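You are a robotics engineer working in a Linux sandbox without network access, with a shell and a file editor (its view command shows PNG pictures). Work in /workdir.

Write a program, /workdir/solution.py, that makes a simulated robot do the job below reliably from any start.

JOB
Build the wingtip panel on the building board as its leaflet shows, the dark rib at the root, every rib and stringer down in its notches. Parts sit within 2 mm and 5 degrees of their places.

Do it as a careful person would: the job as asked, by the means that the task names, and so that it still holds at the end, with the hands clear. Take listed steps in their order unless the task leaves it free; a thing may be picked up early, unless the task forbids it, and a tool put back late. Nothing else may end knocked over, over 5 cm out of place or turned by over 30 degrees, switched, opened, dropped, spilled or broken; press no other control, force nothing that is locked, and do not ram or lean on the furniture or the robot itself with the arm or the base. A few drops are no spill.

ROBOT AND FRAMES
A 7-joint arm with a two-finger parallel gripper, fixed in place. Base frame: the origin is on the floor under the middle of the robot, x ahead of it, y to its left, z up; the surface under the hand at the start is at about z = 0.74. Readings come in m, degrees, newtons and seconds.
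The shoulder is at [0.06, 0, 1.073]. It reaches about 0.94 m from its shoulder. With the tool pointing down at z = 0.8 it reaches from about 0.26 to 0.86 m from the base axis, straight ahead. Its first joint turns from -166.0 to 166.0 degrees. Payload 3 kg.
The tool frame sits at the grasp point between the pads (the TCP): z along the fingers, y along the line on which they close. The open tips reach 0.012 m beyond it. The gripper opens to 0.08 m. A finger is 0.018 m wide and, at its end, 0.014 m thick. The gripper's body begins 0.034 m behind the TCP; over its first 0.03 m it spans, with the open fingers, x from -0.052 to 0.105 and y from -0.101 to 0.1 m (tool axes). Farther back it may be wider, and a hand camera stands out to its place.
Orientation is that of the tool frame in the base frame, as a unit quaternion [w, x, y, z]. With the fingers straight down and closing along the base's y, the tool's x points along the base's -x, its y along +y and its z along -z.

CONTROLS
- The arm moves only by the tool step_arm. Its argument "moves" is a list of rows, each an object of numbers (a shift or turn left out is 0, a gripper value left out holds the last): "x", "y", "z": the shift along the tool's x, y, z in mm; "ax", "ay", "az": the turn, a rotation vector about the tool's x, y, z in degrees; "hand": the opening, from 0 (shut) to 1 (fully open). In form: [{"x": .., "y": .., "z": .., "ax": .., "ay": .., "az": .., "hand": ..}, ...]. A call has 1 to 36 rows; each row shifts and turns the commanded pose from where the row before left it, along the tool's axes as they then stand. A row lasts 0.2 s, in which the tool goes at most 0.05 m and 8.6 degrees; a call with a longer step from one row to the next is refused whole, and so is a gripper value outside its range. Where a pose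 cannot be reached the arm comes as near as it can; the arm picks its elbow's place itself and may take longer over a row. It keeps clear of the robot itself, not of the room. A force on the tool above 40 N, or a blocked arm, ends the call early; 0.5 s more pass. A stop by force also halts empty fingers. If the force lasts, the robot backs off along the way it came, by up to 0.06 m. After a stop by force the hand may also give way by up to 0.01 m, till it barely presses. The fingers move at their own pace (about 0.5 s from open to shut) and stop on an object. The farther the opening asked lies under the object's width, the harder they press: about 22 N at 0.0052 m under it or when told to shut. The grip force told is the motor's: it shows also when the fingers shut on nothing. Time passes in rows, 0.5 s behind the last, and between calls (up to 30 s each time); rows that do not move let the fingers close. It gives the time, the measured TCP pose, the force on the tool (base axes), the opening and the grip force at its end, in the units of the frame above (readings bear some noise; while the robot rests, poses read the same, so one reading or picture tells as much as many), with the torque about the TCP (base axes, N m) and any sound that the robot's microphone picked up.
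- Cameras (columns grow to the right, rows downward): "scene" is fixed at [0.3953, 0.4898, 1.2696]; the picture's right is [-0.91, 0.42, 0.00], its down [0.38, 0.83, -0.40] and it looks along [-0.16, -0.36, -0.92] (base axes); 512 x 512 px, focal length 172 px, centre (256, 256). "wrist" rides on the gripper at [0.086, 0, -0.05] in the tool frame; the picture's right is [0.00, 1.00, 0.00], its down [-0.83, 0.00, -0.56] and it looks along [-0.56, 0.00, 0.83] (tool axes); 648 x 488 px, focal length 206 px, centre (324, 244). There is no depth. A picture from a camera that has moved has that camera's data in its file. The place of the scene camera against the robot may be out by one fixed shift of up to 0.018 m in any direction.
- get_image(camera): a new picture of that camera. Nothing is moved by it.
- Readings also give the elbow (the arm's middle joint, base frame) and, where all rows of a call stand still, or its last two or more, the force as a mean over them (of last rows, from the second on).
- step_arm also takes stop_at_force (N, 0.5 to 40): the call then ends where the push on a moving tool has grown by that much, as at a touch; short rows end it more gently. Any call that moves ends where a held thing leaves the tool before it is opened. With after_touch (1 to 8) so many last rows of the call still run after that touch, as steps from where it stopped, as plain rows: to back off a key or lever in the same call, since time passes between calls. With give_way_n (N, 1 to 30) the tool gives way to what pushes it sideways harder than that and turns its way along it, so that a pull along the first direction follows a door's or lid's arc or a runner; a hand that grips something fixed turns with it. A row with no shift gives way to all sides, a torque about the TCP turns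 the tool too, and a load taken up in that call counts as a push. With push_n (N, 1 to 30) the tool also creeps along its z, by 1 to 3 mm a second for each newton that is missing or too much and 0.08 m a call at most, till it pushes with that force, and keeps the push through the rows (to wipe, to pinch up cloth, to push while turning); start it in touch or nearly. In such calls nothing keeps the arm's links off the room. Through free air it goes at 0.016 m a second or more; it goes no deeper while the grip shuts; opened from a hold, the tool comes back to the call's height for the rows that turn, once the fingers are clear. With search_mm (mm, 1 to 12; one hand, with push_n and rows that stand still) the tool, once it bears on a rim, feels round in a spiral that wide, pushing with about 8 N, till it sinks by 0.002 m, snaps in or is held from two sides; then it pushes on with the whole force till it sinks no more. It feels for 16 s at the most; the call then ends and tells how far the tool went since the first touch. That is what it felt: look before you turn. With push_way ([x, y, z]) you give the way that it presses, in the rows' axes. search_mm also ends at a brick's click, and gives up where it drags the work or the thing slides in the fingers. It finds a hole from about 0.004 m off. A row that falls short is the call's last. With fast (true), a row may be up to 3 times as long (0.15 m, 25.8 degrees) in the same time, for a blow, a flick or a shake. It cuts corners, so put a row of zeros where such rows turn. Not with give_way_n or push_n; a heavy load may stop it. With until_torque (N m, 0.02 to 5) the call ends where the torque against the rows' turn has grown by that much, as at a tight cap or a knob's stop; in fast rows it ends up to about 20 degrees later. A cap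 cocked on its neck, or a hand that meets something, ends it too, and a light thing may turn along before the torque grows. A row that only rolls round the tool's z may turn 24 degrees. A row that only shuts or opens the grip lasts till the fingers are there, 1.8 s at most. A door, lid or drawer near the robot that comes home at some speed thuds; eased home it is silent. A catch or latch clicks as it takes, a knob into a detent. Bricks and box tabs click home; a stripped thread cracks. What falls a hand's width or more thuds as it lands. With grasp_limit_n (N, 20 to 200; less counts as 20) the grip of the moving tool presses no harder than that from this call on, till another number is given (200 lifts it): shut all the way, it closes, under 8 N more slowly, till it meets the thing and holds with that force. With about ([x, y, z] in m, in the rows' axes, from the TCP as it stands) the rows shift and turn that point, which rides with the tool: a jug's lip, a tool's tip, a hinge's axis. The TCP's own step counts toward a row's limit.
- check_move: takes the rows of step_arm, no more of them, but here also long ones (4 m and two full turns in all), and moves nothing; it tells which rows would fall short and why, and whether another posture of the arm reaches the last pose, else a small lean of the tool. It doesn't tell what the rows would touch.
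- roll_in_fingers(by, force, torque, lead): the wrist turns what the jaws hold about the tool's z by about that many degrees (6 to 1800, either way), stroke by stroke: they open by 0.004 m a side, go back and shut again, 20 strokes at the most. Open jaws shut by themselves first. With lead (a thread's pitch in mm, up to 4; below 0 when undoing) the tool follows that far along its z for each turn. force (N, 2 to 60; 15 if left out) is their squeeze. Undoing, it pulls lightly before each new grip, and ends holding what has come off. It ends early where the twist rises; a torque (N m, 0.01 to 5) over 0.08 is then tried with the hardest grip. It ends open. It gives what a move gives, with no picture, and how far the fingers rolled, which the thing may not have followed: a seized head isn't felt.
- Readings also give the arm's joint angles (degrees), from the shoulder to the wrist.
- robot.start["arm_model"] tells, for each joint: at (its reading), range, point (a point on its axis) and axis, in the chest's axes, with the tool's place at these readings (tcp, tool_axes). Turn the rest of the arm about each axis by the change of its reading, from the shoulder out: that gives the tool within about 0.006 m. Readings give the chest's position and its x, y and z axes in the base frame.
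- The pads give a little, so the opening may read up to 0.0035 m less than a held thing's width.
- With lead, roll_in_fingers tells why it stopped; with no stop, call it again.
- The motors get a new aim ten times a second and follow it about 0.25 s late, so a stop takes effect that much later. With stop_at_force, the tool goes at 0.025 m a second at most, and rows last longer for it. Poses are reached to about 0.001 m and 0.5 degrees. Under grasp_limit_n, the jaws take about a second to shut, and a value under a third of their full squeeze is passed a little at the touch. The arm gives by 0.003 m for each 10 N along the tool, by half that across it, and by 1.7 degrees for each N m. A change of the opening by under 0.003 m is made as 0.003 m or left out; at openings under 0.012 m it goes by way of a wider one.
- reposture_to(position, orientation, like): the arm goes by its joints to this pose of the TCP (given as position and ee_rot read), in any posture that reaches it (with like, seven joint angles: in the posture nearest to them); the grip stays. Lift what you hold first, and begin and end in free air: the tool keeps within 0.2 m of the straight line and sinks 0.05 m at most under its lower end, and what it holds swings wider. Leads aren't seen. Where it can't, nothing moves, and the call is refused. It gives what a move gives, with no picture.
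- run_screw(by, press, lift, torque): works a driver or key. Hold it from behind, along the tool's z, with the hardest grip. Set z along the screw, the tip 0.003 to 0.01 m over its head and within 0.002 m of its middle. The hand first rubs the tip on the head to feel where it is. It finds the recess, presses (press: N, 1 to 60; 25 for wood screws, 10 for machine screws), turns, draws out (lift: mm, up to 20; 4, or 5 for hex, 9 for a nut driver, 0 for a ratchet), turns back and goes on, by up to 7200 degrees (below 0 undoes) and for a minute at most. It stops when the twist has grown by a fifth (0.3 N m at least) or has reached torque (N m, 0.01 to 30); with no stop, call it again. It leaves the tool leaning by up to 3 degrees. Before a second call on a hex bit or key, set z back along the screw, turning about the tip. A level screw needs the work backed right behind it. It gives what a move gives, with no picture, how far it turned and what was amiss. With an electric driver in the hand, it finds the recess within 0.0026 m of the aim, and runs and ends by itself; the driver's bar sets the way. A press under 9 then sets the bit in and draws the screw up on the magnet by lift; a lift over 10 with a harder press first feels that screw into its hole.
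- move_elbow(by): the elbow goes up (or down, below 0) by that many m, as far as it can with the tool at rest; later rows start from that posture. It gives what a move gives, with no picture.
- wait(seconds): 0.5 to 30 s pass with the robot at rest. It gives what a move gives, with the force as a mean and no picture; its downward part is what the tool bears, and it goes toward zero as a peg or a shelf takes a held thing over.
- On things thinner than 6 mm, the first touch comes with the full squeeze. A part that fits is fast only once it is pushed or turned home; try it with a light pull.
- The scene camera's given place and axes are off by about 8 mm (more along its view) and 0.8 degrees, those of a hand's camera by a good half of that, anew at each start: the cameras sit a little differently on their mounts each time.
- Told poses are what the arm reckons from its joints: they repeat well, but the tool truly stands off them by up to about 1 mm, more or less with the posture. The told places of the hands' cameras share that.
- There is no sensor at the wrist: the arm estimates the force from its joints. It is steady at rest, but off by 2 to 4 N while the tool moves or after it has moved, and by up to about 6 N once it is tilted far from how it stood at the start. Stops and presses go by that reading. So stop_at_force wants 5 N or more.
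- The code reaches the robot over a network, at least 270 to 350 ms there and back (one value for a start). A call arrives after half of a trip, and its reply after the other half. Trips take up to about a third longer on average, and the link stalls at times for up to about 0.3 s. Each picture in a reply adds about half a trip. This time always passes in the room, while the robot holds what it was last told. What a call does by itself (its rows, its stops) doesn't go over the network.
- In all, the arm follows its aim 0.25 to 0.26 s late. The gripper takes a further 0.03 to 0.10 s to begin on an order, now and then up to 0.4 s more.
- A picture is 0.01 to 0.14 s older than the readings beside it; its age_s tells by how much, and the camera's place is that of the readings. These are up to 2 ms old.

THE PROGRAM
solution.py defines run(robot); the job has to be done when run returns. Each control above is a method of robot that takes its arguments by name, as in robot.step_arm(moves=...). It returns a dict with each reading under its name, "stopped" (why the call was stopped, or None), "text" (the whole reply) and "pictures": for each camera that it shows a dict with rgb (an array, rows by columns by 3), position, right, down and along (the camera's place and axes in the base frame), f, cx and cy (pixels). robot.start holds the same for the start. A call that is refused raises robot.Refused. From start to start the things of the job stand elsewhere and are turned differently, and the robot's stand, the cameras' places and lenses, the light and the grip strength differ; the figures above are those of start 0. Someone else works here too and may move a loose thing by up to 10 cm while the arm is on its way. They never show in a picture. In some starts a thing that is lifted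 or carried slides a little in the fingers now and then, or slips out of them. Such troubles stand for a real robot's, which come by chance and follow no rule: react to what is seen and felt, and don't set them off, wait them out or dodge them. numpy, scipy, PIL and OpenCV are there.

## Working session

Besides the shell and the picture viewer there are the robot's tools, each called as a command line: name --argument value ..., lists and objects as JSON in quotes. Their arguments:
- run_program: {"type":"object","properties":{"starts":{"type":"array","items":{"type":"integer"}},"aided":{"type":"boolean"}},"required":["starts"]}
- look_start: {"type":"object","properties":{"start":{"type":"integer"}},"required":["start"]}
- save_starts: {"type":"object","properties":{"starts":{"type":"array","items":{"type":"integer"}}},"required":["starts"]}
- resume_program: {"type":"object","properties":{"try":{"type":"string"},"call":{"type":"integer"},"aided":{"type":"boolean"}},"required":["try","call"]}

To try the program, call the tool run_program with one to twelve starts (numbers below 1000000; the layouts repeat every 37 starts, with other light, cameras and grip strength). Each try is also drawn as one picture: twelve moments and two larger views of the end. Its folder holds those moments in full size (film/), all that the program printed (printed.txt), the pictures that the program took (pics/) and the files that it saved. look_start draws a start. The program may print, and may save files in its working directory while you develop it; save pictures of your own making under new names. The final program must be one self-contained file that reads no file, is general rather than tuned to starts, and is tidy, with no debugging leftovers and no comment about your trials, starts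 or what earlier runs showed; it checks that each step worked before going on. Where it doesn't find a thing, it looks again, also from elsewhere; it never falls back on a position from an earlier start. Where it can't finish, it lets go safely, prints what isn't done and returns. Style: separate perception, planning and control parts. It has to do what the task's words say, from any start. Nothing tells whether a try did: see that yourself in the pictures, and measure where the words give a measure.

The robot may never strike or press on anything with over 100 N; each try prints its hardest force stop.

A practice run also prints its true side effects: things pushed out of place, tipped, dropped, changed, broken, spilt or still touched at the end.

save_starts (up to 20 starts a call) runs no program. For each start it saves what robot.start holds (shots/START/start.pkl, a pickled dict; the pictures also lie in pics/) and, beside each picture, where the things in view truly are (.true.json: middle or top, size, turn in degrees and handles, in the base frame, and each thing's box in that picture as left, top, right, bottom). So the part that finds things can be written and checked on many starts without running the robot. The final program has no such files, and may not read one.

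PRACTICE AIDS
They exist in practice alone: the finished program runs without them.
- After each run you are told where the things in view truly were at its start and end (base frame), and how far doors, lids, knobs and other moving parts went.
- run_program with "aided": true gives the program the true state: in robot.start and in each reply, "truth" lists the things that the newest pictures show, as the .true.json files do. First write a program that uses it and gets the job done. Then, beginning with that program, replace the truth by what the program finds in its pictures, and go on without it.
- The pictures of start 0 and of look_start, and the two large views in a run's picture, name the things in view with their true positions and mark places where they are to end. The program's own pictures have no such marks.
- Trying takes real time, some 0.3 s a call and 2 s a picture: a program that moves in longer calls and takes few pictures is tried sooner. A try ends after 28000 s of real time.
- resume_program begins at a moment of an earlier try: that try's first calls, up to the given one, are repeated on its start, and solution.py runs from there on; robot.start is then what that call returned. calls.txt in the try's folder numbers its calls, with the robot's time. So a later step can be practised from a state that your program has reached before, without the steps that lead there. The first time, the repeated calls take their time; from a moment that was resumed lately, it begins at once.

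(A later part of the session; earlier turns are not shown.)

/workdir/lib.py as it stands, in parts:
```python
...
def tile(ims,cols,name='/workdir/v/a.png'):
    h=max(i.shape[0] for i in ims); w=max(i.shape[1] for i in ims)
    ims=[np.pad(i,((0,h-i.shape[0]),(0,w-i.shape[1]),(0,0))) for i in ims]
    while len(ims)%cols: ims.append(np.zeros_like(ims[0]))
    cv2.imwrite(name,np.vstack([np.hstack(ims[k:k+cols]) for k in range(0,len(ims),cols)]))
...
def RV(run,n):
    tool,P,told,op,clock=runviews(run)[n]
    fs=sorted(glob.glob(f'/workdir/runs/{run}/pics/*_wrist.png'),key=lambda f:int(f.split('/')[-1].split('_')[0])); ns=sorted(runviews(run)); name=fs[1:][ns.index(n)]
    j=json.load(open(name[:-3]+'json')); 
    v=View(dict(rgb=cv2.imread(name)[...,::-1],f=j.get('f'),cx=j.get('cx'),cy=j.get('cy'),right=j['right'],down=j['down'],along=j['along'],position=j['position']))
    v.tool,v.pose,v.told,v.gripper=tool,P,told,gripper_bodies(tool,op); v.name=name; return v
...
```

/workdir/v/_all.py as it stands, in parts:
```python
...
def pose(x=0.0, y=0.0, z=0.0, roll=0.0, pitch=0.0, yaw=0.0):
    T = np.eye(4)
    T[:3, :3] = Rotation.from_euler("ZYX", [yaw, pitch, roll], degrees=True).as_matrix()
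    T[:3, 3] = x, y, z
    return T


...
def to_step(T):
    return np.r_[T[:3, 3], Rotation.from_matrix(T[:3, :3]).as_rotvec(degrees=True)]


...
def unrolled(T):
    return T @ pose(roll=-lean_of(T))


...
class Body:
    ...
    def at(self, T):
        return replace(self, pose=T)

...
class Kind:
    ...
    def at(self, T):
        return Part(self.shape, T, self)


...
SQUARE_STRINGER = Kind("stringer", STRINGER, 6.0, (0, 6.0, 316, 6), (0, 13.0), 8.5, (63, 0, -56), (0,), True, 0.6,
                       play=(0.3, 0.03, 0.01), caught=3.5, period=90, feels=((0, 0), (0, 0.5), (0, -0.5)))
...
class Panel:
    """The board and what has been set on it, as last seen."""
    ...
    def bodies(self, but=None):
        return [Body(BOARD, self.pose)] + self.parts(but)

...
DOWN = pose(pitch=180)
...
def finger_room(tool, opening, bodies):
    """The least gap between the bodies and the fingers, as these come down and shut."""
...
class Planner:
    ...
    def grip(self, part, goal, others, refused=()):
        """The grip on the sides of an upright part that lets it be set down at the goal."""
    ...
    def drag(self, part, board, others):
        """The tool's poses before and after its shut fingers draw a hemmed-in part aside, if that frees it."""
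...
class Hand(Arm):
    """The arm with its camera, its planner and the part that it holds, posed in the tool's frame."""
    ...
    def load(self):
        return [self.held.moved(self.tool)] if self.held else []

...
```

run_program --starts '[97,98,99,100,101,102,103,104,105,106,107,108]'

```text
start 97: the program ran to its end; ended at 526 s after 319 calls; force stops 0; side effects: none; picture: runs/048_start97/film.png
truly, at the start (base frame, m): building board middle [0.405, 0.428, 0.752], turned -46.0 degrees; leading edge strip middle [0.534, 0.244, 0.763], turned 45.0 degrees; trailing edge strip middle [0.566, 0.212, 0.759], turned 45.0 degrees; slotted spar middle [0.73, 0.123, 0.751], turned 58.0 degrees; dark root rib middle [0.187, 0.652, 0.763], turned -24.0 degrees; wing rib middle [0.125, 0.68, 0.763], turned -24.0 degrees; wing rib middle [0.094, 0.694, 0.763], turned -24.0 degrees; wing rib middle [0.156, 0.666, 0.763], turned -24.0 degrees; wing rib middle [0.218, 0.638, 0.763], turned -24.0 degrees; wing rib middle [0.249, 0.624, 0.763], turned -24.0 degrees; square stringer middle [0.594, 0.184, 0.757], turned 45.0 degrees; square stringer middle [0.617, 0.161, 0.757], turned 45.0 degrees; strip rest middle [0.587, 0.191, 0.751], turned 45.0 degrees
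truly, at the end (base frame, m): building board middle [0.405, 0.428, 0.752], turned -46.0 degrees; leading edge strip middle [0.458, 0.48, 0.765], turned -46.0 degrees; trailing edge strip middle [0.352, 0.376, 0.761], turned -46.0 degrees; slotted spar middle [0.419, 0.442, 0.767], turned 134.0 degrees; dark root rib middle [0.308, 0.528, 0.771], turned -46.0 degrees; wing rib middle [0.465, 0.368, 0.771], turned -46.0 degrees; wing rib middle [0.425, 0.408, 0.771], turned -46.0 degrees; wing rib middle [0.386, 0.448, 0.771], turned -46.0 degrees; wing rib middle [0.504, 0.328, 0.771], turned -46.0 degrees; wing rib middle [0.347, 0.488, 0.771], turned -46.0 degrees; square stringer middle [0.391, 0.414, 0.775], turned 134.0 degrees; square stringer middle [0.437, 0.459, 0.781], turned 134.0 degrees; strip rest middle [0.587, 0.191, 0.751], turned 45.0 degrees; leaflet middle [0.567, 0.6, 0.873], turned -45.0 degrees
the panel is built

start 98: the program ran to its end; ended at 560 s after 351 calls; force stops 0; side effects: none; picture: runs/048_start98/film.png
truly, at the start (base frame, m): building board middle [0.319, 0.52, 0.752], turned -44.0 degrees; leading edge strip middle [0.54, 0.35, 0.763], turned 62.0 degrees; trailing edge strip middle [0.579, 0.328, 0.759], turned 62.0 degrees; slotted spar middle [0.674, 0.277, 0.765], turned 62.0 degrees; dark root rib middle [0.131, 0.771, 0.763], turned -28.0 degrees; wing rib middle [0.07, 0.802, 0.763], turned -28.0 degrees; wing rib middle [0.04, 0.818, 0.763], turned -28.0 degrees; wing rib middle [0.101, 0.787, 0.763], turned -28.0 degrees; wing rib middle [0.161, 0.755, 0.763], turned -28.0 degrees; wing rib middle [0.191, 0.739, 0.763], turned -28.0 degrees; square stringer middle [0.614,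 0.309, 0.757], turned 62.0 degrees; square stringer middle [0.643, 0.294, 0.757], turned 62.0 degrees; rib holder middle [0.116, 0.779, 0.747], turned -28.0 degrees
truly, at the end (base frame, m): building board middle [0.319, 0.52, 0.752], turned -44.0 degrees; leading edge strip middle [0.371, 0.573, 0.765], turned -44.0 degrees; trailing edge strip middle [0.267, 0.467, 0.761], turned -44.0 degrees; slotted spar middle [0.333, 0.534, 0.767], turned 136.0 degrees; dark root rib middle [0.219, 0.618, 0.771], turned -44.0 degrees; wing rib middle [0.379, 0.462, 0.771], turned -44.0 degrees; wing rib middle [0.299, 0.54, 0.771], turned -44.0 degrees; wing rib middle [0.419, 0.422, 0.771], turned -45.0 degrees; wing rib middle [0.34, 0.501, 0.771], turned -44.0 degrees; wing rib middle [0.259, 0.579, 0.771], turned -44.0 degrees; square stringer middle [0.304, 0.506, 0.775], turned 136.0 degrees; square stringer middle [0.349, 0.552, 0.781], turned 136.0 degrees; leaflet middle [0.483, 0.724, 0.873], turned -46.0 degrees; rib holder middle [0.116, 0.779, 0.747], turned -28.0 degrees; strip rest middle [0.606, 0.314, 0.751], turned 62.0 degrees
the panel is built

start 99: the program ran to its end; ended at 552 s after 338 calls; force stops 0; side effects: none; picture: runs/048_start99/film.png
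truly, at the start (base frame, m): building board middle [0.788, 0.083, 0.752], turned -85.0 degrees; leading edge strip middle [0.753, -0.148, 0.763], turned 1.0 degrees; trailing edge strip middle [0.754, -0.193, 0.759], turned 1.0 degrees; slotted spar middle [0.755, -0.301, 0.765], turned 1.0 degrees; dark root rib middle [0.711, 0.416, 0.763], turned -77.0 degrees; wing rib middle [0.696, 0.482, 0.763], turned -77.0 degrees; wing rib middle [0.689, 0.515, 0.763], turned -77.0 degrees; wing rib middle [0.703, 0.449, 0.763], turned -77.0 degrees; wing rib middle [0.718, 0.383, 0.763], turned -77.0 degrees; wing rib middle [0.726, 0.349, 0.763], turned -77.0 degrees; square stringer middle [0.754, -0.233, 0.757], turned 1.0 degrees; square stringer middle [0.755, -0.266, 0.757], turned 1.0 degrees; strip rest middle [0.754, -0.223, 0.751], turned 1.0 degrees
truly, at the end (base frame, m): building board middle [0.788, 0.083, 0.752], turned -85.0 degrees; leading edge strip middle [0.862, 0.089, 0.765], turned -85.0 degrees; trailing edge strip middle [0.714, 0.078, 0.761], turned -85.0 degrees; slotted spar middle [0.808, 0.085, 0.767], turned 94.0 degrees; dark root rib middle [0.778, 0.223, 0.771], turned -85.0 degrees; wing rib middle [0.796, 0.0, 0.771], turned -86.0 degrees; wing rib middle [0.8, -0.056, 0.771], turned -86.0 degrees; wing rib middle [0.791, 0.056, 0.771], turned -86.0 degrees; wing rib middle [0.787, 0.112, 0.771], turned -86.0 degrees; wing rib middle [0.783, 0.168, 0.771], turned -85.0 degrees; square stringer middle [0.768, 0.081, 0.775], turned 94.0 degrees; square stringer middle [0.833, 0.087, 0.781], turned 94.0 degrees; strip rest middle [0.754, -0.223, 0.751], turned 1.0 degrees; leaflet middle [1.023, 0.048, 0.873], turned -90.0 degrees
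the panel is built

start 100: the program ran to its end; ended at 579 s after 367 calls; force stops 0; side effects: none; picture: runs/048_start100/film.png
truly, at the start (base frame, m): building board middle [0.49, 0.524, 0.752], turned -36.0 degrees; leading edge strip middle [0.629, 0.309, 0.763], turned 48.0 degrees; trailing edge strip middle [0.662, 0.279, 0.759], turned 48.0 degrees; slotted spar middle [0.835, 0.2, 0.751], turned 51.0 degrees; dark root rib middle [0.267, 0.727, 0.763], turned -48.0 degrees; wing rib middle [0.221, 0.777, 0.763], turned -48.0 degrees; wing rib middle [0.198, 0.802, 0.763], turned -48.0 degrees; wing rib middle [0.244, 0.752, 0.763], turned -48.0 degrees; wing rib middle [0.29, 0.702, 0.763], turned -48.0 degrees; wing rib middle [0.313, 0.677, 0.763], turned -48.0 degrees; square stringer middle [0.692, 0.252, 0.757], turned 48.0 degrees; square stringer middle [0.717, 0.23, 0.757], turned 48.0 degrees; strip rest middle [0.685, 0.259, 0.751], turned 48.0 degrees
truly, at the end (base frame, m): building board middle [0.49, 0.524, 0.752], turned -36.0 degrees; leading edge strip middle [0.533, 0.584, 0.765], turned -36.0 degrees; trailing edge strip middle [0.446, 0.464, 0.761], turned -36.0 degrees; slotted spar middle [0.501, 0.54, 0.767], turned 144.0 degrees; dark root rib middle [0.377, 0.607, 0.771], turned -36.0 degrees; wing rib middle [0.558, 0.476, 0.771], turned -36.0 degrees; wing rib middle [0.422, 0.574, 0.771], turned -36.0 degrees; wing rib middle [0.603, 0.442, 0.771], turned -36.0 degrees; wing rib middle [0.513, 0.508, 0.771], turned -36.0 degrees; wing rib middle [0.467, 0.541, 0.771], turned -36.0 degrees; square stringer middle [0.516, 0.56, 0.781], turned 144.0 degrees; square stringer middle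 [0.478, 0.508, 0.775], turned 144.0 degrees; strip rest middle [0.685, 0.259, 0.751], turned 48.0 degrees; leaflet middle [0.66, 0.708, 0.873], turned -43.0 degrees
the panel is built

start 101: the program ran to its end; ended at 545 s after 325 calls; force stops 0; side effects: none; picture: runs/048_start101/film.png
truly, at the start (base frame, m): building board middle [0.31, 0.494, 0.752], turned -53.0 degrees; leading edge strip middle [0.461, 0.294, 0.763], turned 46.0 degrees; trailing edge strip middle [0.494, 0.263, 0.759], turned 46.0 degrees; slotted spar middle [0.619, 0.137, 0.751], turned 44.0 degrees; dark root rib middle [0.076, 0.757, 0.763], turned -15.0 degrees; wing rib middle [0.01, 0.774, 0.763], turned -15.0 degrees; wing rib middle [-0.023, 0.782, 0.763], turned -15.0 degrees; wing rib middle [0.043, 0.765, 0.763], turned -15.0 degrees; wing rib middle [0.109, 0.748, 0.763], turned -15.0 degrees; wing rib middle [0.141, 0.739, 0.763], turned -15.0 degrees; square stringer middle [0.522, 0.235, 0.757], turned 46.0 degrees; square stringer middle [0.546, 0.212, 0.757], turned 46.0 degrees; leaflet middle [0.431, 0.731, 0.873], turned -46.0 degrees
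truly, at the end (base frame, m): building board middle [0.31, 0.494, 0.752], turned -53.0 degrees; leading edge strip middle [0.368, 0.539, 0.765], turned -53.0 degrees; trailing edge strip middle [0.25, 0.449, 0.761], turned -53.0 degrees; slotted spar middle [0.325, 0.506, 0.767], turned 127.0 degrees; dark root rib middle [0.225, 0.606, 0.771], turned -53.0 degrees; wing rib middle [0.395, 0.384, 0.771], turned -53.0 degrees; wing rib middle [0.293, 0.517, 0.771], turned -53.0 degrees; wing rib middle [0.327, 0.473, 0.771], turned -52.0 degrees; wing rib middle [0.361, 0.428, 0.771], turned -53.0 degrees; wing rib middle [0.259, 0.561, 0.771], turned -53.0 degrees; square stringer middle [0.345, 0.522, 0.781], turned 127.0 degrees; square stringer middle [0.294, 0.482, 0.775], turned 127.0 degrees; strip rest middle [0.515, 0.242, 0.751], turned 46.0 degrees; leaflet middle [0.431, 0.731, 0.873], turned -46.0 degrees
the panel is built

start 102: the program ran to its end; ended at 532 s after 338 calls; force stops 0; side effects: none; picture: runs/048_start102/film.png
truly, at the start (base frame, m): building board middle [0.399, 0.565, 0.752], turned -49.0 degrees; leading edge strip middle [0.534, 0.385, 0.763], turned 45.0 degrees; trailing edge strip middle [0.566, 0.354, 0.759], turned 45.0 degrees; slotted spar middle [0.69, 0.236, 0.751], turned -147.0 degrees; dark root rib middle [0.129, 0.771, 0.763], turned -28.0 degrees; wing rib middle [0.069, 0.802, 0.763], turned -28.0 degrees; wing rib middle [0.039, 0.818, 0.763], turned -28.0 degrees; wing rib middle [0.099, 0.787, 0.763], turned -28.0 degrees; wing rib middle [0.159, 0.755, 0.763], turned -28.0 degrees; wing rib middle [0.189, 0.739, 0.763], turned -28.0 degrees; square stringer middle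 [0.594, 0.325, 0.757], turned 45.0 degrees; square stringer middle [0.617, 0.302, 0.757], turned 45.0 degrees; strip rest middle [0.587, 0.332, 0.751], turned 45.0 degrees
truly, at the end (base frame, m): building board middle [0.399, 0.565, 0.752], turned -49.0 degrees; leading edge strip middle [0.455, 0.614, 0.765], turned -49.0 degrees; trailing edge strip middle [0.343, 0.516, 0.761], turned -49.0 degrees; slotted spar middle [0.414, 0.578, 0.767], turned -49.0 degrees; dark root rib middle [0.307, 0.671, 0.771], turned -49.0 degrees; wing rib middle [0.455, 0.503, 0.771], turned -49.0 degrees; wing rib middle [0.418, 0.545, 0.771], turned -49.0 degrees; wing rib middle [0.492, 0.461, 0.771], turned -49.0 degrees; wing rib middle [0.381, 0.587, 0.771], turned -49.0 degrees; wing rib middle [0.344, 0.629, 0.771], turned -49.0 degrees; square stringer middle [0.433, 0.595, 0.781], turned 131.0 degrees; square stringer middle [0.384, 0.552, 0.775], turned 131.0 degrees; strip rest middle [0.587, 0.332, 0.751], turned 45.0 degrees; leaflet middle [0.554, 0.737, 0.873], turned -45.0 degrees
the panel is built

start 103: the program ran to its end; ended at 1435 s after 649 calls; force stops 9, the hardest at 44 N; side effects: wp stringer1 is still touched; picture: runs/048_start103/film.png
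truly, at the start (base frame, m): building board middle [0.381, 0.494, 0.752], turned -47.0 degrees; leading edge strip middle [0.545, 0.328, 0.763], turned 45.0 degrees; trailing edge strip middle [0.577, 0.297, 0.759], turned 45.0 degrees; slotted spar middle [0.692, 0.184, 0.751], turned 53.0 degrees; dark root rib middle [0.128, 0.715, 0.763], turned -68.0 degrees; wing rib middle [0.102, 0.778, 0.763], turned -68.0 degrees; wing rib middle [0.089, 0.81, 0.763], turned -68.0 degrees; wing rib middle [0.115, 0.747, 0.763], turned -68.0 degrees; wing rib middle [0.141, 0.684, 0.763], turned -68.0 degrees; wing rib middle [0.154, 0.652, 0.763], turned -68.0 degrees; square stringer middle [0.605, 0.269, 0.757], turned 45.0 degrees; square stringer middle [0.629, 0.245, 0.757], turned 45.0 degrees; strip rest middle [0.598, 0.276, 0.751], turned 45.0 degrees; leaflet middle [0.516, 0.686, 0.873], turned -46.0 degrees
truly, at the end (base frame, m): building board middle [0.381, 0.494, 0.752], turned -47.0 degrees; leading edge strip middle [0.435, 0.544, 0.765], turned -47.0 degrees; trailing edge strip middle [0.327, 0.443, 0.761], turned -47.0 degrees; slotted spar middle [0.395, 0.507, 0.767], turned 133.0 degrees; dark root rib middle [0.285, 0.596, 0.771], turned -47.0 degrees; wing rib middle [0.363, 0.515, 0.771], turned -47.0 degrees; wing rib middle [0.478, 0.393, 0.771], turned -47.0 degrees; wing rib middle [0.324, 0.556, 0.771], turned -47.0 degrees; wing rib middle [0.439, 0.433, 0.771], turned -47.0 degrees; wing rib middle [0.401, 0.474, 0.771], turned -47.0 degrees; square stringer middle [0.366, 0.481, 0.775], turned 133.0 degrees; square stringer middle [0.698, 0.268, 0.75], turned 62.0 degrees; strip rest middle [0.697, 0.233, 0.751], turned 24.0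 degrees
the leading edge has slipped out of the fingers
the stringer has slipped out of the fingers
the arm was stopped: stopped in row 3: the force on the tool passed its limit at 44 N (the readings are from after the stop); the commanded pose is now the measured one
the fallen stringer is not to be had
the fallen stringer is not to be had
the arm was stopped: stopped in row 13: the force on the tool passed its limit at 40 N (the readings are from after the stop); the commanded pose is now the measured one
the arm was stopped: stopped in row 13: the force on the tool passed its limit at 40 N (the readings are from after the stop); the commanded pose is now the measured one
the arm was stopped: stopped in row 13: the force on the tool passed its limit at 40 N (the readings are from after the stop); the commanded pose is now the measured one
the arm was stopped: stopped in row 11: the force on the tool passed its limit at 40 N (the readings are from after the stop); the commanded pose is now the measured one
the arm was stopped: stopped in row 14: the force on the tool passed its limit at 40 N (the readings are from after the stop); the commanded pose is now the measured one
the arm was stopped: stopped in row 9: the force on the tool passed its limit at 40 N (the readings are from after the stop); the commanded pose is now the measured one
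the arm was stopped: stopped in row 8: the force on the tool passed its limit at 40 N (the readings are from after the stop); the commanded pose is now the measured one
the arm was stopped: stopped in row 11: the force on the tool passed its limit at 40 N (the readings are from after the stop); the commanded pose is now the measured one
not done: stringer at x 0, y 44 mm

start 104: the program ran to its end; ended at 516 s after 334 calls; force stops 0; side effects: none; picture: runs/048_start104/film.png
truly, at the start (base frame, m): building board middle [0.469, -0.275, 0.752], turned -133.0 degrees; leading edge strip middle [0.252, -0.456, 0.763], turned -21.0 degrees; trailing edge strip middle [0.235, -0.498, 0.759], turned -21.0 degrees; slotted spar middle [0.196, -0.599, 0.765], turned -21.0 degrees; dark root rib middle [0.724, -0.056, 0.763], turned -108.0 degrees; wing rib middle [0.745, 0.009, 0.763], turned -108.0 degrees; wing rib middle [0.756, 0.041, 0.763], turned -108.0 degrees; wing rib middle [0.735, -0.024, 0.763], turned -108.0 degrees; wing rib middle [0.713, -0.088, 0.763], turned -108.0 degrees; wing rib middle [0.703, -0.121, 0.763], turned -108.0 degrees; square stringer middle [0.221, -0.535, 0.757], turned -21.0 degrees; square stringer middle [0.209, -0.566, 0.757], turned -21.0 degrees; leaflet middle [0.678, -0.474, 0.873], turned -132.0 degrees
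truly, at the end (base frame, m): building board middle [0.469, -0.275, 0.752], turned -133.0 degrees; leading edge strip middle [0.523, -0.325, 0.765], turned -133.0 degrees; trailing edge strip middle [0.414, -0.224, 0.761], turned -133.0 degrees; slotted spar middle [0.483, -0.288, 0.767], turned 47.0 degrees; dark root rib middle [0.564, -0.172, 0.771], turned -133.0 degrees; wing rib middle [0.488, -0.254, 0.771], turned -133.0 degrees; wing rib middle [0.45, -0.296, 0.771], turned -133.0 degrees; wing rib middle [0.374, -0.378, 0.771], turned -133.0 degrees; wing rib middle [0.412, -0.337, 0.771], turned -133.0 degrees; wing rib middle [0.526, -0.213, 0.771], turned -133.0 degrees; square stringer middle [0.501, -0.305, 0.781], turned 47.0 degrees; square stringer middle [0.454, -0.261, 0.775], turned 47.0 degrees; strip rest middle [0.225, -0.526, 0.751], turned -21.0 degrees; leaflet middle [0.678, -0.474, 0.873], turned -132.0 degrees
the panel is built

start 105: the program ran to its end; ended at 573 s after 366 calls; force stops 1, the hardest at 40 N; side effects: none; picture: runs/048_start105/film.png
truly, at the start (base frame, m): building board middle [0.474, 0.429, 0.752], turned -47.0 degrees; leading edge strip middle [0.702, 0.315, 0.763], turned 50.0 degrees; trailing edge strip middle [0.736, 0.286, 0.759], turned 50.0 degrees; slotted spar middle [0.838, 0.154, 0.751], turned -146.0 degrees; dark root rib middle [0.203, 0.573, 0.763], turned -50.0 degrees; wing rib middle [0.159, 0.625, 0.763], turned -50.0 degrees; wing rib middle [0.137, 0.65, 0.763], turned -50.0 degrees; wing rib middle [0.181, 0.599, 0.763], turned -50.0 degrees; wing rib middle [0.224, 0.547, 0.763], turned -50.0 degrees; wing rib middle [0.246, 0.521, 0.763],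 turned -50.0 degrees; square stringer middle [0.767, 0.26, 0.757], turned 50.0 degrees; square stringer middle [0.792, 0.239, 0.757], turned 50.0 degrees
truly, at the end (base frame, m): building board middle [0.474, 0.429, 0.752], turned -47.0 degrees; leading edge strip middle [0.528, 0.48, 0.765], turned -47.0 degrees; trailing edge strip middle [0.42, 0.378, 0.761], turned -47.0 degrees; slotted spar middle [0.489, 0.442, 0.767], turned -47.0 degrees; dark root rib middle [0.379, 0.532, 0.771], turned -47.0 degrees; wing rib middle [0.532, 0.368, 0.771], turned -47.0 degrees; wing rib middle [0.571, 0.328, 0.771], turned -47.0 degrees; wing rib middle [0.417, 0.491, 0.771], turned -47.0 degrees; wing rib middle [0.456, 0.45, 0.771], turned -47.0 degrees; wing rib middle [0.494, 0.409, 0.771], turned -47.0 degrees; square stringer middle [0.507, 0.46, 0.781], turned 133.0 degrees; square stringer middle [0.46, 0.415, 0.775], turned 133.0 degrees; strip rest middle [0.759, 0.267, 0.751], turned 50.0 degrees; leaflet middle [0.596, 0.633, 0.873], turned -44.0 degrees
the panel is built

start 106: the program ran to its end; ended at 491 s after 321 calls; force stops 0; side effects: none; picture: runs/048_start106/film.png
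truly, at the start (base frame, m): building board middle [0.464, 0.508, 0.752], turned -50.0 degrees; leading edge strip middle [0.588, 0.287, 0.763], turned 44.0 degrees; trailing edge strip middle [0.62, 0.255, 0.759], turned 44.0 degrees; slotted spar middle [0.783, 0.207, 0.751], turned -118.0 degrees; dark root rib middle [0.153, 0.641, 0.763], turned -38.0 degrees; wing rib middle [0.099, 0.683, 0.763], turned -38.0 degrees; wing rib middle [0.072, 0.704, 0.763], turned -38.0 degrees; wing rib middle [0.126, 0.662, 0.763], turned -38.0 degrees; wing rib middle [0.179, 0.62, 0.763], turned -38.0 degrees; wing rib middle [0.206, 0.6, 0.763], turned -38.0 degrees; square stringer middle [0.648, 0.226, 0.757], turned 44.0 degrees; square stringer middle [0.671, 0.203, 0.757], turned 44.0 degrees; rib holder middle [0.139, 0.652, 0.747], turned -38.0 degrees
truly, at the end (base frame, m): building board middle [0.464, 0.508, 0.752], turned -50.0 degrees; leading edge strip middle [0.521, 0.555, 0.765], turned -50.0 degrees; trailing edge strip middle [0.407, 0.461, 0.761], turned -50.0 degrees; slotted spar middle [0.479, 0.52, 0.767], turned -50.0 degrees; dark root rib middle [0.375, 0.616, 0.771], turned -50.0 degrees; wing rib middle [0.447, 0.53, 0.771], turned -50.0 degrees; wing rib middle [0.518, 0.443, 0.771], turned -51.0 degrees; wing rib middle [0.411, 0.573, 0.771], turned -50.0 degrees; wing rib middle [0.482, 0.487, 0.771], turned -51.0 degrees; wing rib middle [0.554, 0.401, 0.771], turned -50.0 degrees; square stringer middle [0.448, 0.495, 0.775], turned 130.0 degrees; square stringer middle [0.498, 0.537, 0.781], turned 130.0 degrees; strip rest middle [0.641, 0.234, 0.751], turned 44.0 degrees; leaflet middle [0.632, 0.674, 0.873], turned -45.0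 degrees
the panel is built

start 107: the program ran to its end; ended at 517 s after 328 calls; force stops 0; side effects: none; picture: runs/048_start107/film.png
truly, at the start (base frame, m): building board middle [0.488, 0.555, 0.752], turned -46.0 degrees; leading edge strip middle [0.771, 0.197, 0.749], turned 46.0 degrees; trailing edge strip middle [0.683, 0.329, 0.759], turned 45.0 degrees; slotted spar middle [0.76, 0.252, 0.765], turned 45.0 degrees; dark root rib middle [0.239, 0.738, 0.763], turned -49.0 degrees; wing rib middle [0.195, 0.789, 0.763], turned -49.0 degrees; wing rib middle [0.172, 0.815, 0.763], turned -49.0 degrees; wing rib middle [0.217, 0.763, 0.763], turned -49.0 degrees; wing rib middle [0.262, 0.712, 0.763], turned -49.0 degrees; wing rib middle [0.284, 0.686, 0.763], turned -49.0 degrees; square stringer middle [0.712, 0.301, 0.757], turned 45.0 degrees; square stringer middle [0.735, 0.277, 0.757], turned 45.0 degrees
truly, at the end (base frame, m): building board middle [0.488, 0.555, 0.752], turned -46.0 degrees; leading edge strip middle [0.542, 0.606, 0.765], turned -46.0 degrees; trailing edge strip middle [0.434, 0.503, 0.761], turned -46.0 degrees; slotted spar middle [0.502, 0.569, 0.767], turned 134.0 degrees; dark root rib middle [0.392, 0.657, 0.771], turned -46.0 degrees; wing rib middle [0.585, 0.454, 0.771], turned -46.0 degrees; wing rib middle [0.508, 0.535, 0.771], turned -46.0 degrees; wing rib middle [0.547, 0.495, 0.771], turned -46.0 degrees; wing rib middle [0.431, 0.616, 0.771], turned -46.0 degrees; wing rib middle [0.469, 0.576, 0.771], turned -46.0 degrees; square stringer middle [0.473, 0.541, 0.775], turned 134.0 degrees; square stringer middle [0.52, 0.587, 0.781], turned 134.0 degrees; leaflet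 middle [0.684, 0.682, 0.873], turned -47.0 degrees; strip rest middle [0.704, 0.308, 0.751], turned 45.0 degrees
the panel is built

start 108: the program ran to its end; ended at 554 s after 359 calls; force stops 0; side effects: none; picture: runs/048_start108/film.png
truly, at the start (base frame, m): building board middle [0.364, 0.477, 0.752], turned -53.0 degrees; leading edge strip middle [0.557, 0.277, 0.763], turned 46.0 degrees; trailing edge strip middle [0.589, 0.246, 0.759], turned 46.0 degrees; slotted spar middle [0.666, 0.17, 0.765], turned 46.0 degrees; dark root rib middle [0.152, 0.732, 0.763], turned -12.0 degrees; wing rib middle [0.085, 0.746, 0.763], turned -12.0 degrees; wing rib middle [0.052, 0.753, 0.763], turned -12.0 degrees; wing rib middle [0.118, 0.739, 0.763], turned -12.0 degrees; wing rib middle [0.185, 0.725, 0.763], turned -12.0 degrees; wing rib middle [0.218, 0.719, 0.763], turned -12.0 degrees; square stringer middle [0.618, 0.218, 0.757], turned 46.0 degrees; square stringer middle [0.641, 0.195, 0.757], turned 46.0 degrees
truly, at the end (base frame, m): building board middle [0.364, 0.477, 0.752], turned -53.0 degrees; leading edge strip middle [0.423, 0.522, 0.765], turned -53.0 degrees; trailing edge strip middle [0.304, 0.433, 0.761], turned -53.0 degrees; slotted spar middle [0.38, 0.489, 0.767], turned 127.0 degrees; dark root rib middle [0.28, 0.59, 0.771], turned -53.0 degrees; wing rib middle [0.415, 0.411, 0.771], turned -53.0 degrees; wing rib middle [0.314, 0.545, 0.771], turned -53.0 degrees; wing rib middle [0.381, 0.456, 0.771], turned -53.0 degrees; wing rib middle [0.448, 0.366, 0.771], turned -53.0 degrees; wing rib middle [0.348, 0.5, 0.771], turned -53.0 degrees; square stringer middle [0.399, 0.505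, 0.781], turned 127.0 degrees; square stringer middle [0.348, 0.465, 0.775], turned 127.0 degrees; strip rest middle [0.611, 0.225, 0.751], turned 46.0 degrees; leaflet middle [0.476, 0.74, 0.873], turned -44.0 degrees
the panel is built
```

```bash
cd /workdir; head -3 runs/048_start103/calls.txt | cut -c1-200; grep -n -i 'left the tool\|passed its limit' runs/048_start103/calls.txt | cut -c1-160; ls runs/048_start103/pics | wc -l; ls runs/048_start103/film; cat runs/048_start103/pics/$(ls runs/048_start103/pics | grep json | tail -1) | head -c 600
```

```text
1 0.2 s get_image
2 5.5 s step_arm
3 5.9 s get_image
466
00_0s.png
01_34s.png
02_90s.png
03_135s.png
04_217s.png
05_308s.png
06_474s.png
07_673s.png
08_840s.png
09_990s.png
10_1228s.png
11_1435s.png
{"position": [0.6268, 0.2535, 0.9008], "right": [-0.2313, 0.9729, 0.004], "down": [0.8069, 0.1895, 0.5595], "along": [0.5435, 0.1326, -0.8289], "f": 206.0, "cx": 324.0, "cy": 244.0, "age_s": 0.094}
```

View /workdir/runs/048_start103/film.png

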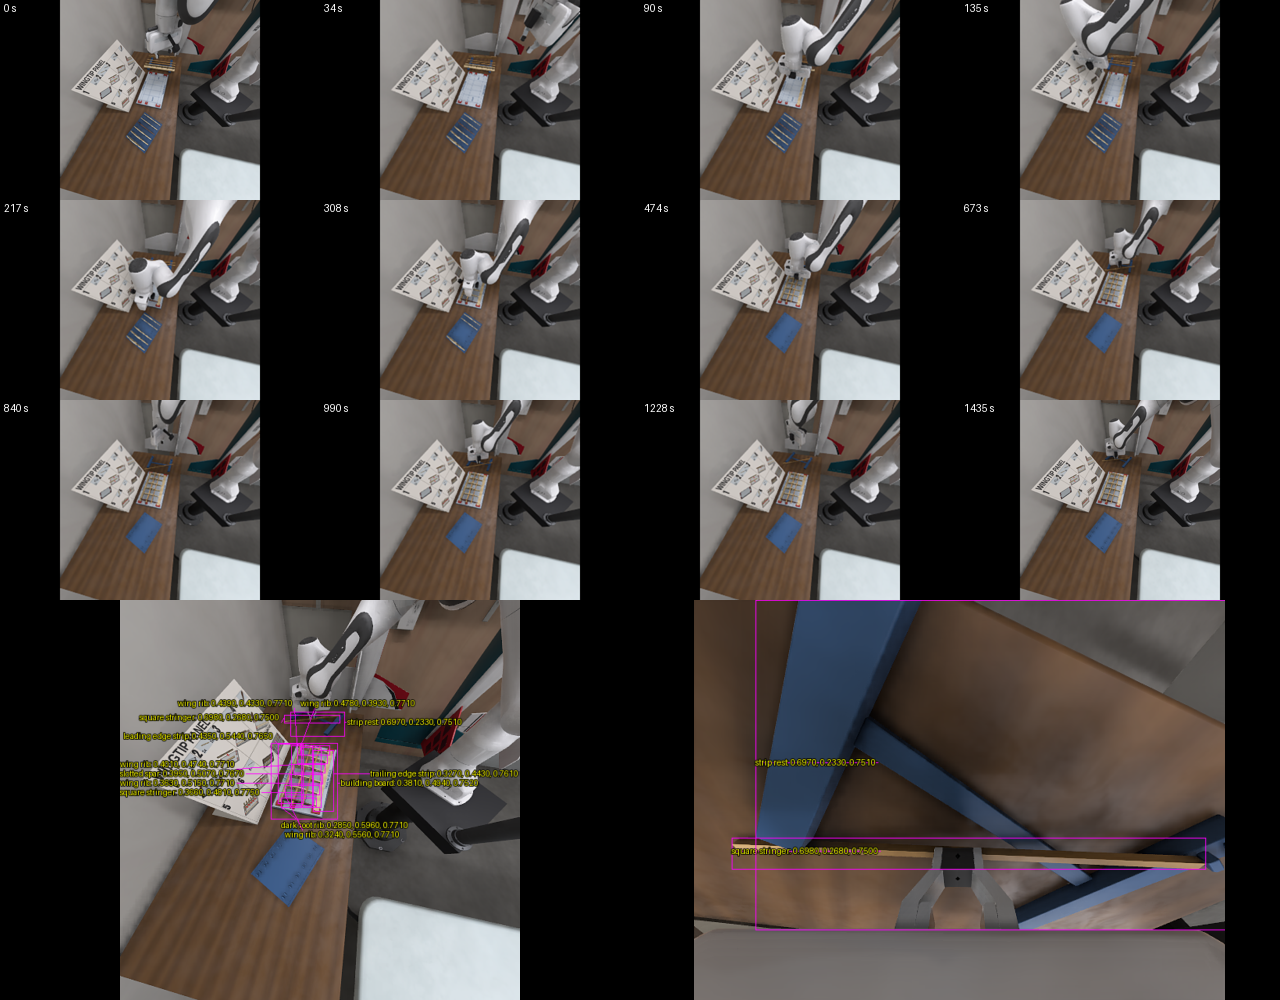

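```bash
cd /workdir; awk '$1>=345 && $1<=420 {printf "%s:%s%s ", $1,$2,substr($4,1,1)}' runs/048_start103/calls.txt; echo; cat > t33.py <<'E'
from lib import *
d='runs/048_start103'
fs=sorted(glob.glob(d+'/pics/*_wrist.png'),key=lambda f:int(f.split('/')[-1].split('_')[0]))[1:]
calls=[int(l.split()[0]) for l in open(d+'/calls.txt') if 'get_image' in l][1:]
print(len(fs),len(calls))
if len(sys.argv)==1:
  for c,f in zip(calls,fs):
    if 350<c<430: print(c,json.load(open(f[:-3]+'json'))['position'],end='; ')
else:
  ims=[]
  for n in map(int,sys.argv[1:]):
    im=cv2.imread(fs[calls.index(n)])[:430]; cv2.putText(im,str(n),(5,20),0,0.7,(0,255,255),2); ims.append(cv2.resize(im,None,fx=0.8,fy=0.8,interpolation=cv2.INTER_AREA))
  tile(ims,3)
E
python3 t33.py
```

```text
345:621.5s 346:623.2s 347:623.6g 348:629.2s 349:629.6g 350:631.4s 351:631.8g 352:633.6s 353:639.0s 354:641.3s 355:643.3s 356:645.1s 357:647.4s 358:647.8g 359:651.0s 360:651.3g 361:656.5s 362:656.9g 363:661.0s 364:661.4g 365:667.0s 366:668.7s 367:672.9s 368:674.6s 369:679.3s 370:679.7g 371:683.1s 372:683.4g 373:688.5s 374:689.0g 375:693.0s 376:693.4g 377:699.0s 378:700.7s 379:705.0s 380:706.6s 381:711.4s 382:711.7g 383:715.0s 384:715.4g 385:720.5s 386:720.9g 387:724.9s 388:725.3g 389:730.9s 390:732.5s 391:736.6s 392:738.3s 393:743.0s 394:743.4g 395:746.7s 396:747.0g 397:752.4s 398:752.8g 399:756.9s 400:757.2g 401:762.8s 402:764.6s 403:768.8s 404:770.8s 405:775.5s 406:775.9g 407:779.1s 408:779.5g 409:784.9s 410:785.3g 411:789.3s 412:789.7g 413:795.4s 414:797.2s 415:801.4s 416:803.3s 417:808.2s 418:808.6g 419:811.9s 420:812.3g 
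230 230
351 [0.4123, 0.5326, 0.8463]; 358 [0.4698, 0.2655, 0.9939]; 360 [0.5707, 0.2358, 0.9634]; 362 [0.5784, 0.2518, 0.9028]; 364 [0.4831, 0.3008, 0.9034]; 370 [0.4933, 0.2539, 0.994]; 372 [0.5934, 0.2199, 0.9645]; 374 [0.5856, 0.2495, 0.9026]; 376 [0.4892, 0.2972, 0.9025]; 382 [0.4991, 0.2512, 0.993]; 384 [0.5989, 0.2167, 0.9637]; 386 [0.5929, 0.2484, 0.9011]; 388 [0.4948, 0.2935, 0.9006]; 394 [0.5051, 0.2517, 0.993]; 396 [0.6038, 0.216, 0.963]; 398 [0.5947, 0.2483, 0.9021]; 400 [0.4968, 0.2933, 0.9016]; 406 [0.5062, 0.2514, 0.9936]; 408 [0.6059, 0.216, 0.9635]; 410 [0.6037, 0.2474, 0.9025]; 412 [0.5049, 0.2895, 0.9024]; 418 [0.5149, 0.2519, 0.9934]; 420 [0.6134, 0.214, 0.964]; 422 [0.606, 0.2459, 0.9017]; 424 [0.5075, 0.2889, 0.902]; 
```

```bash
cd /workdir; python3 t33.py 362 364 376 412 424 $(awk '$1>470 && /get_image/ {print $1; exit}' runs/048_start103/calls.txt) | tail -1; grep -n -i "REST" dev/[a-g]_*.py | grep -v 'rest=\|nearest\|NEAREST\|crest' | cut -c1-150; grep -n -A22 "^BOARD = \|^RACK = " dev/b_models.py | sed -n 1,45p | cut -c1-150
```

```text
230 230
dev/a_geometry.py:196:        rest = np.r_[unit(b - a), first, second, length / max(count, 1), kind]
dev/a_geometry.py:197:        return np.hstack([points, np.tile(rest, (count, 1))])
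dev/b_models.py:11:BOARD_THICKNESS, PAPER, BRACKET_HEIGHT, REST_HEIGHT, RACK_FLOOR = 16.0, 0.8, 9.0, 14.0, 8.0
dev/d_find.py:148:    top = Overhead(view, (woodiness,), (*centre[:2], TABLE_Z + REST_HEIGHT / 2 + height), radius)
dev/f_control.py:83:        return self.run(straight(self.command, goal, stride, turn) + [goal] * rest, **options)
dev/f_control.py:128:            rest = tool_pose(self.planner.point_at(bearing, 500, TABLE_Z + 340), bearing)
dev/f_control.py:130:                Arm.run(self, self.planner.route(self.command, rest, self.held))
dev/f_control.py:131:            self.reposture(rest, [bearing, 0, 0, 128, 0, 53, 0])
dev/g_job.py:110:        centre, bearing = np.array([*centre[:2], TABLE_Z + REST_HEIGHT]), self.planner.bearing(centre)
dev/g_job.py:174:        centre, bearing = (*stray.middle[:2], TABLE_Z + REST_HEIGHT), self.planner.bearing(stray.middle)
dev/g_job.py:385:        """Brings the held part to its target with this offset.  The arm comes to rest a little off its aim, and
dev/g_job.py:404:            raise Hindrance(f"the {seat.kind.name} does not come to rest over its seat")
```

View /workdir/v/a.png

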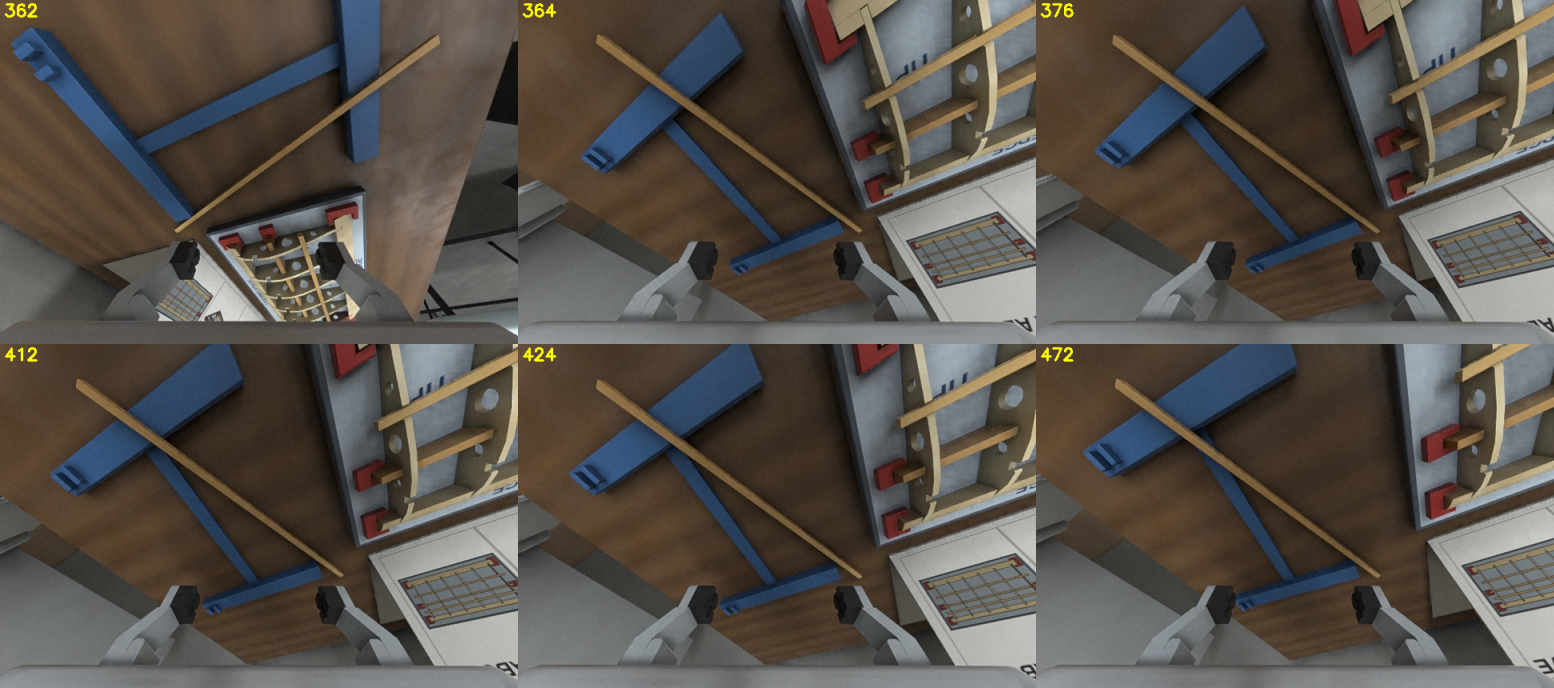

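```bash
cd /workdir; cat > t34.py <<'E'
from lib import *
st=pickle.load(open(sorted(glob.glob('shots/*/start.pkl'))[0],'rb'))
class R: start=st; Refused=Exception
pl=Hand(R).planner
P=Panel(pose(381,494,756,yaw=-47)@pose(y=1))
for s in P.seats[:10]: s.filled=s.place
seat=P.seats[10]; part=replace(SQUARE_STRINGER.at(pose(575,315,748,yaw=57)@pose(pitch=3.3)),is_stray=True,quality=0.8)
g=pl.grip(part,P.pose@seat.place,P.bodies())
print('room',g.room,'at the pick',finger_room(unrolled(part.pose)@g.hold,g.opening,P.bodies()),'hold',to_step(g.hold@DOWN),'drag',pl.drag(part,P.facing,P.bodies()) is not None)
E
python3 t34.py
```

```text
room 1.1999999999999673 at the pick 60.587715345824705 hold [-63.   0.  13.   0.  -0.   0.] drag True
```

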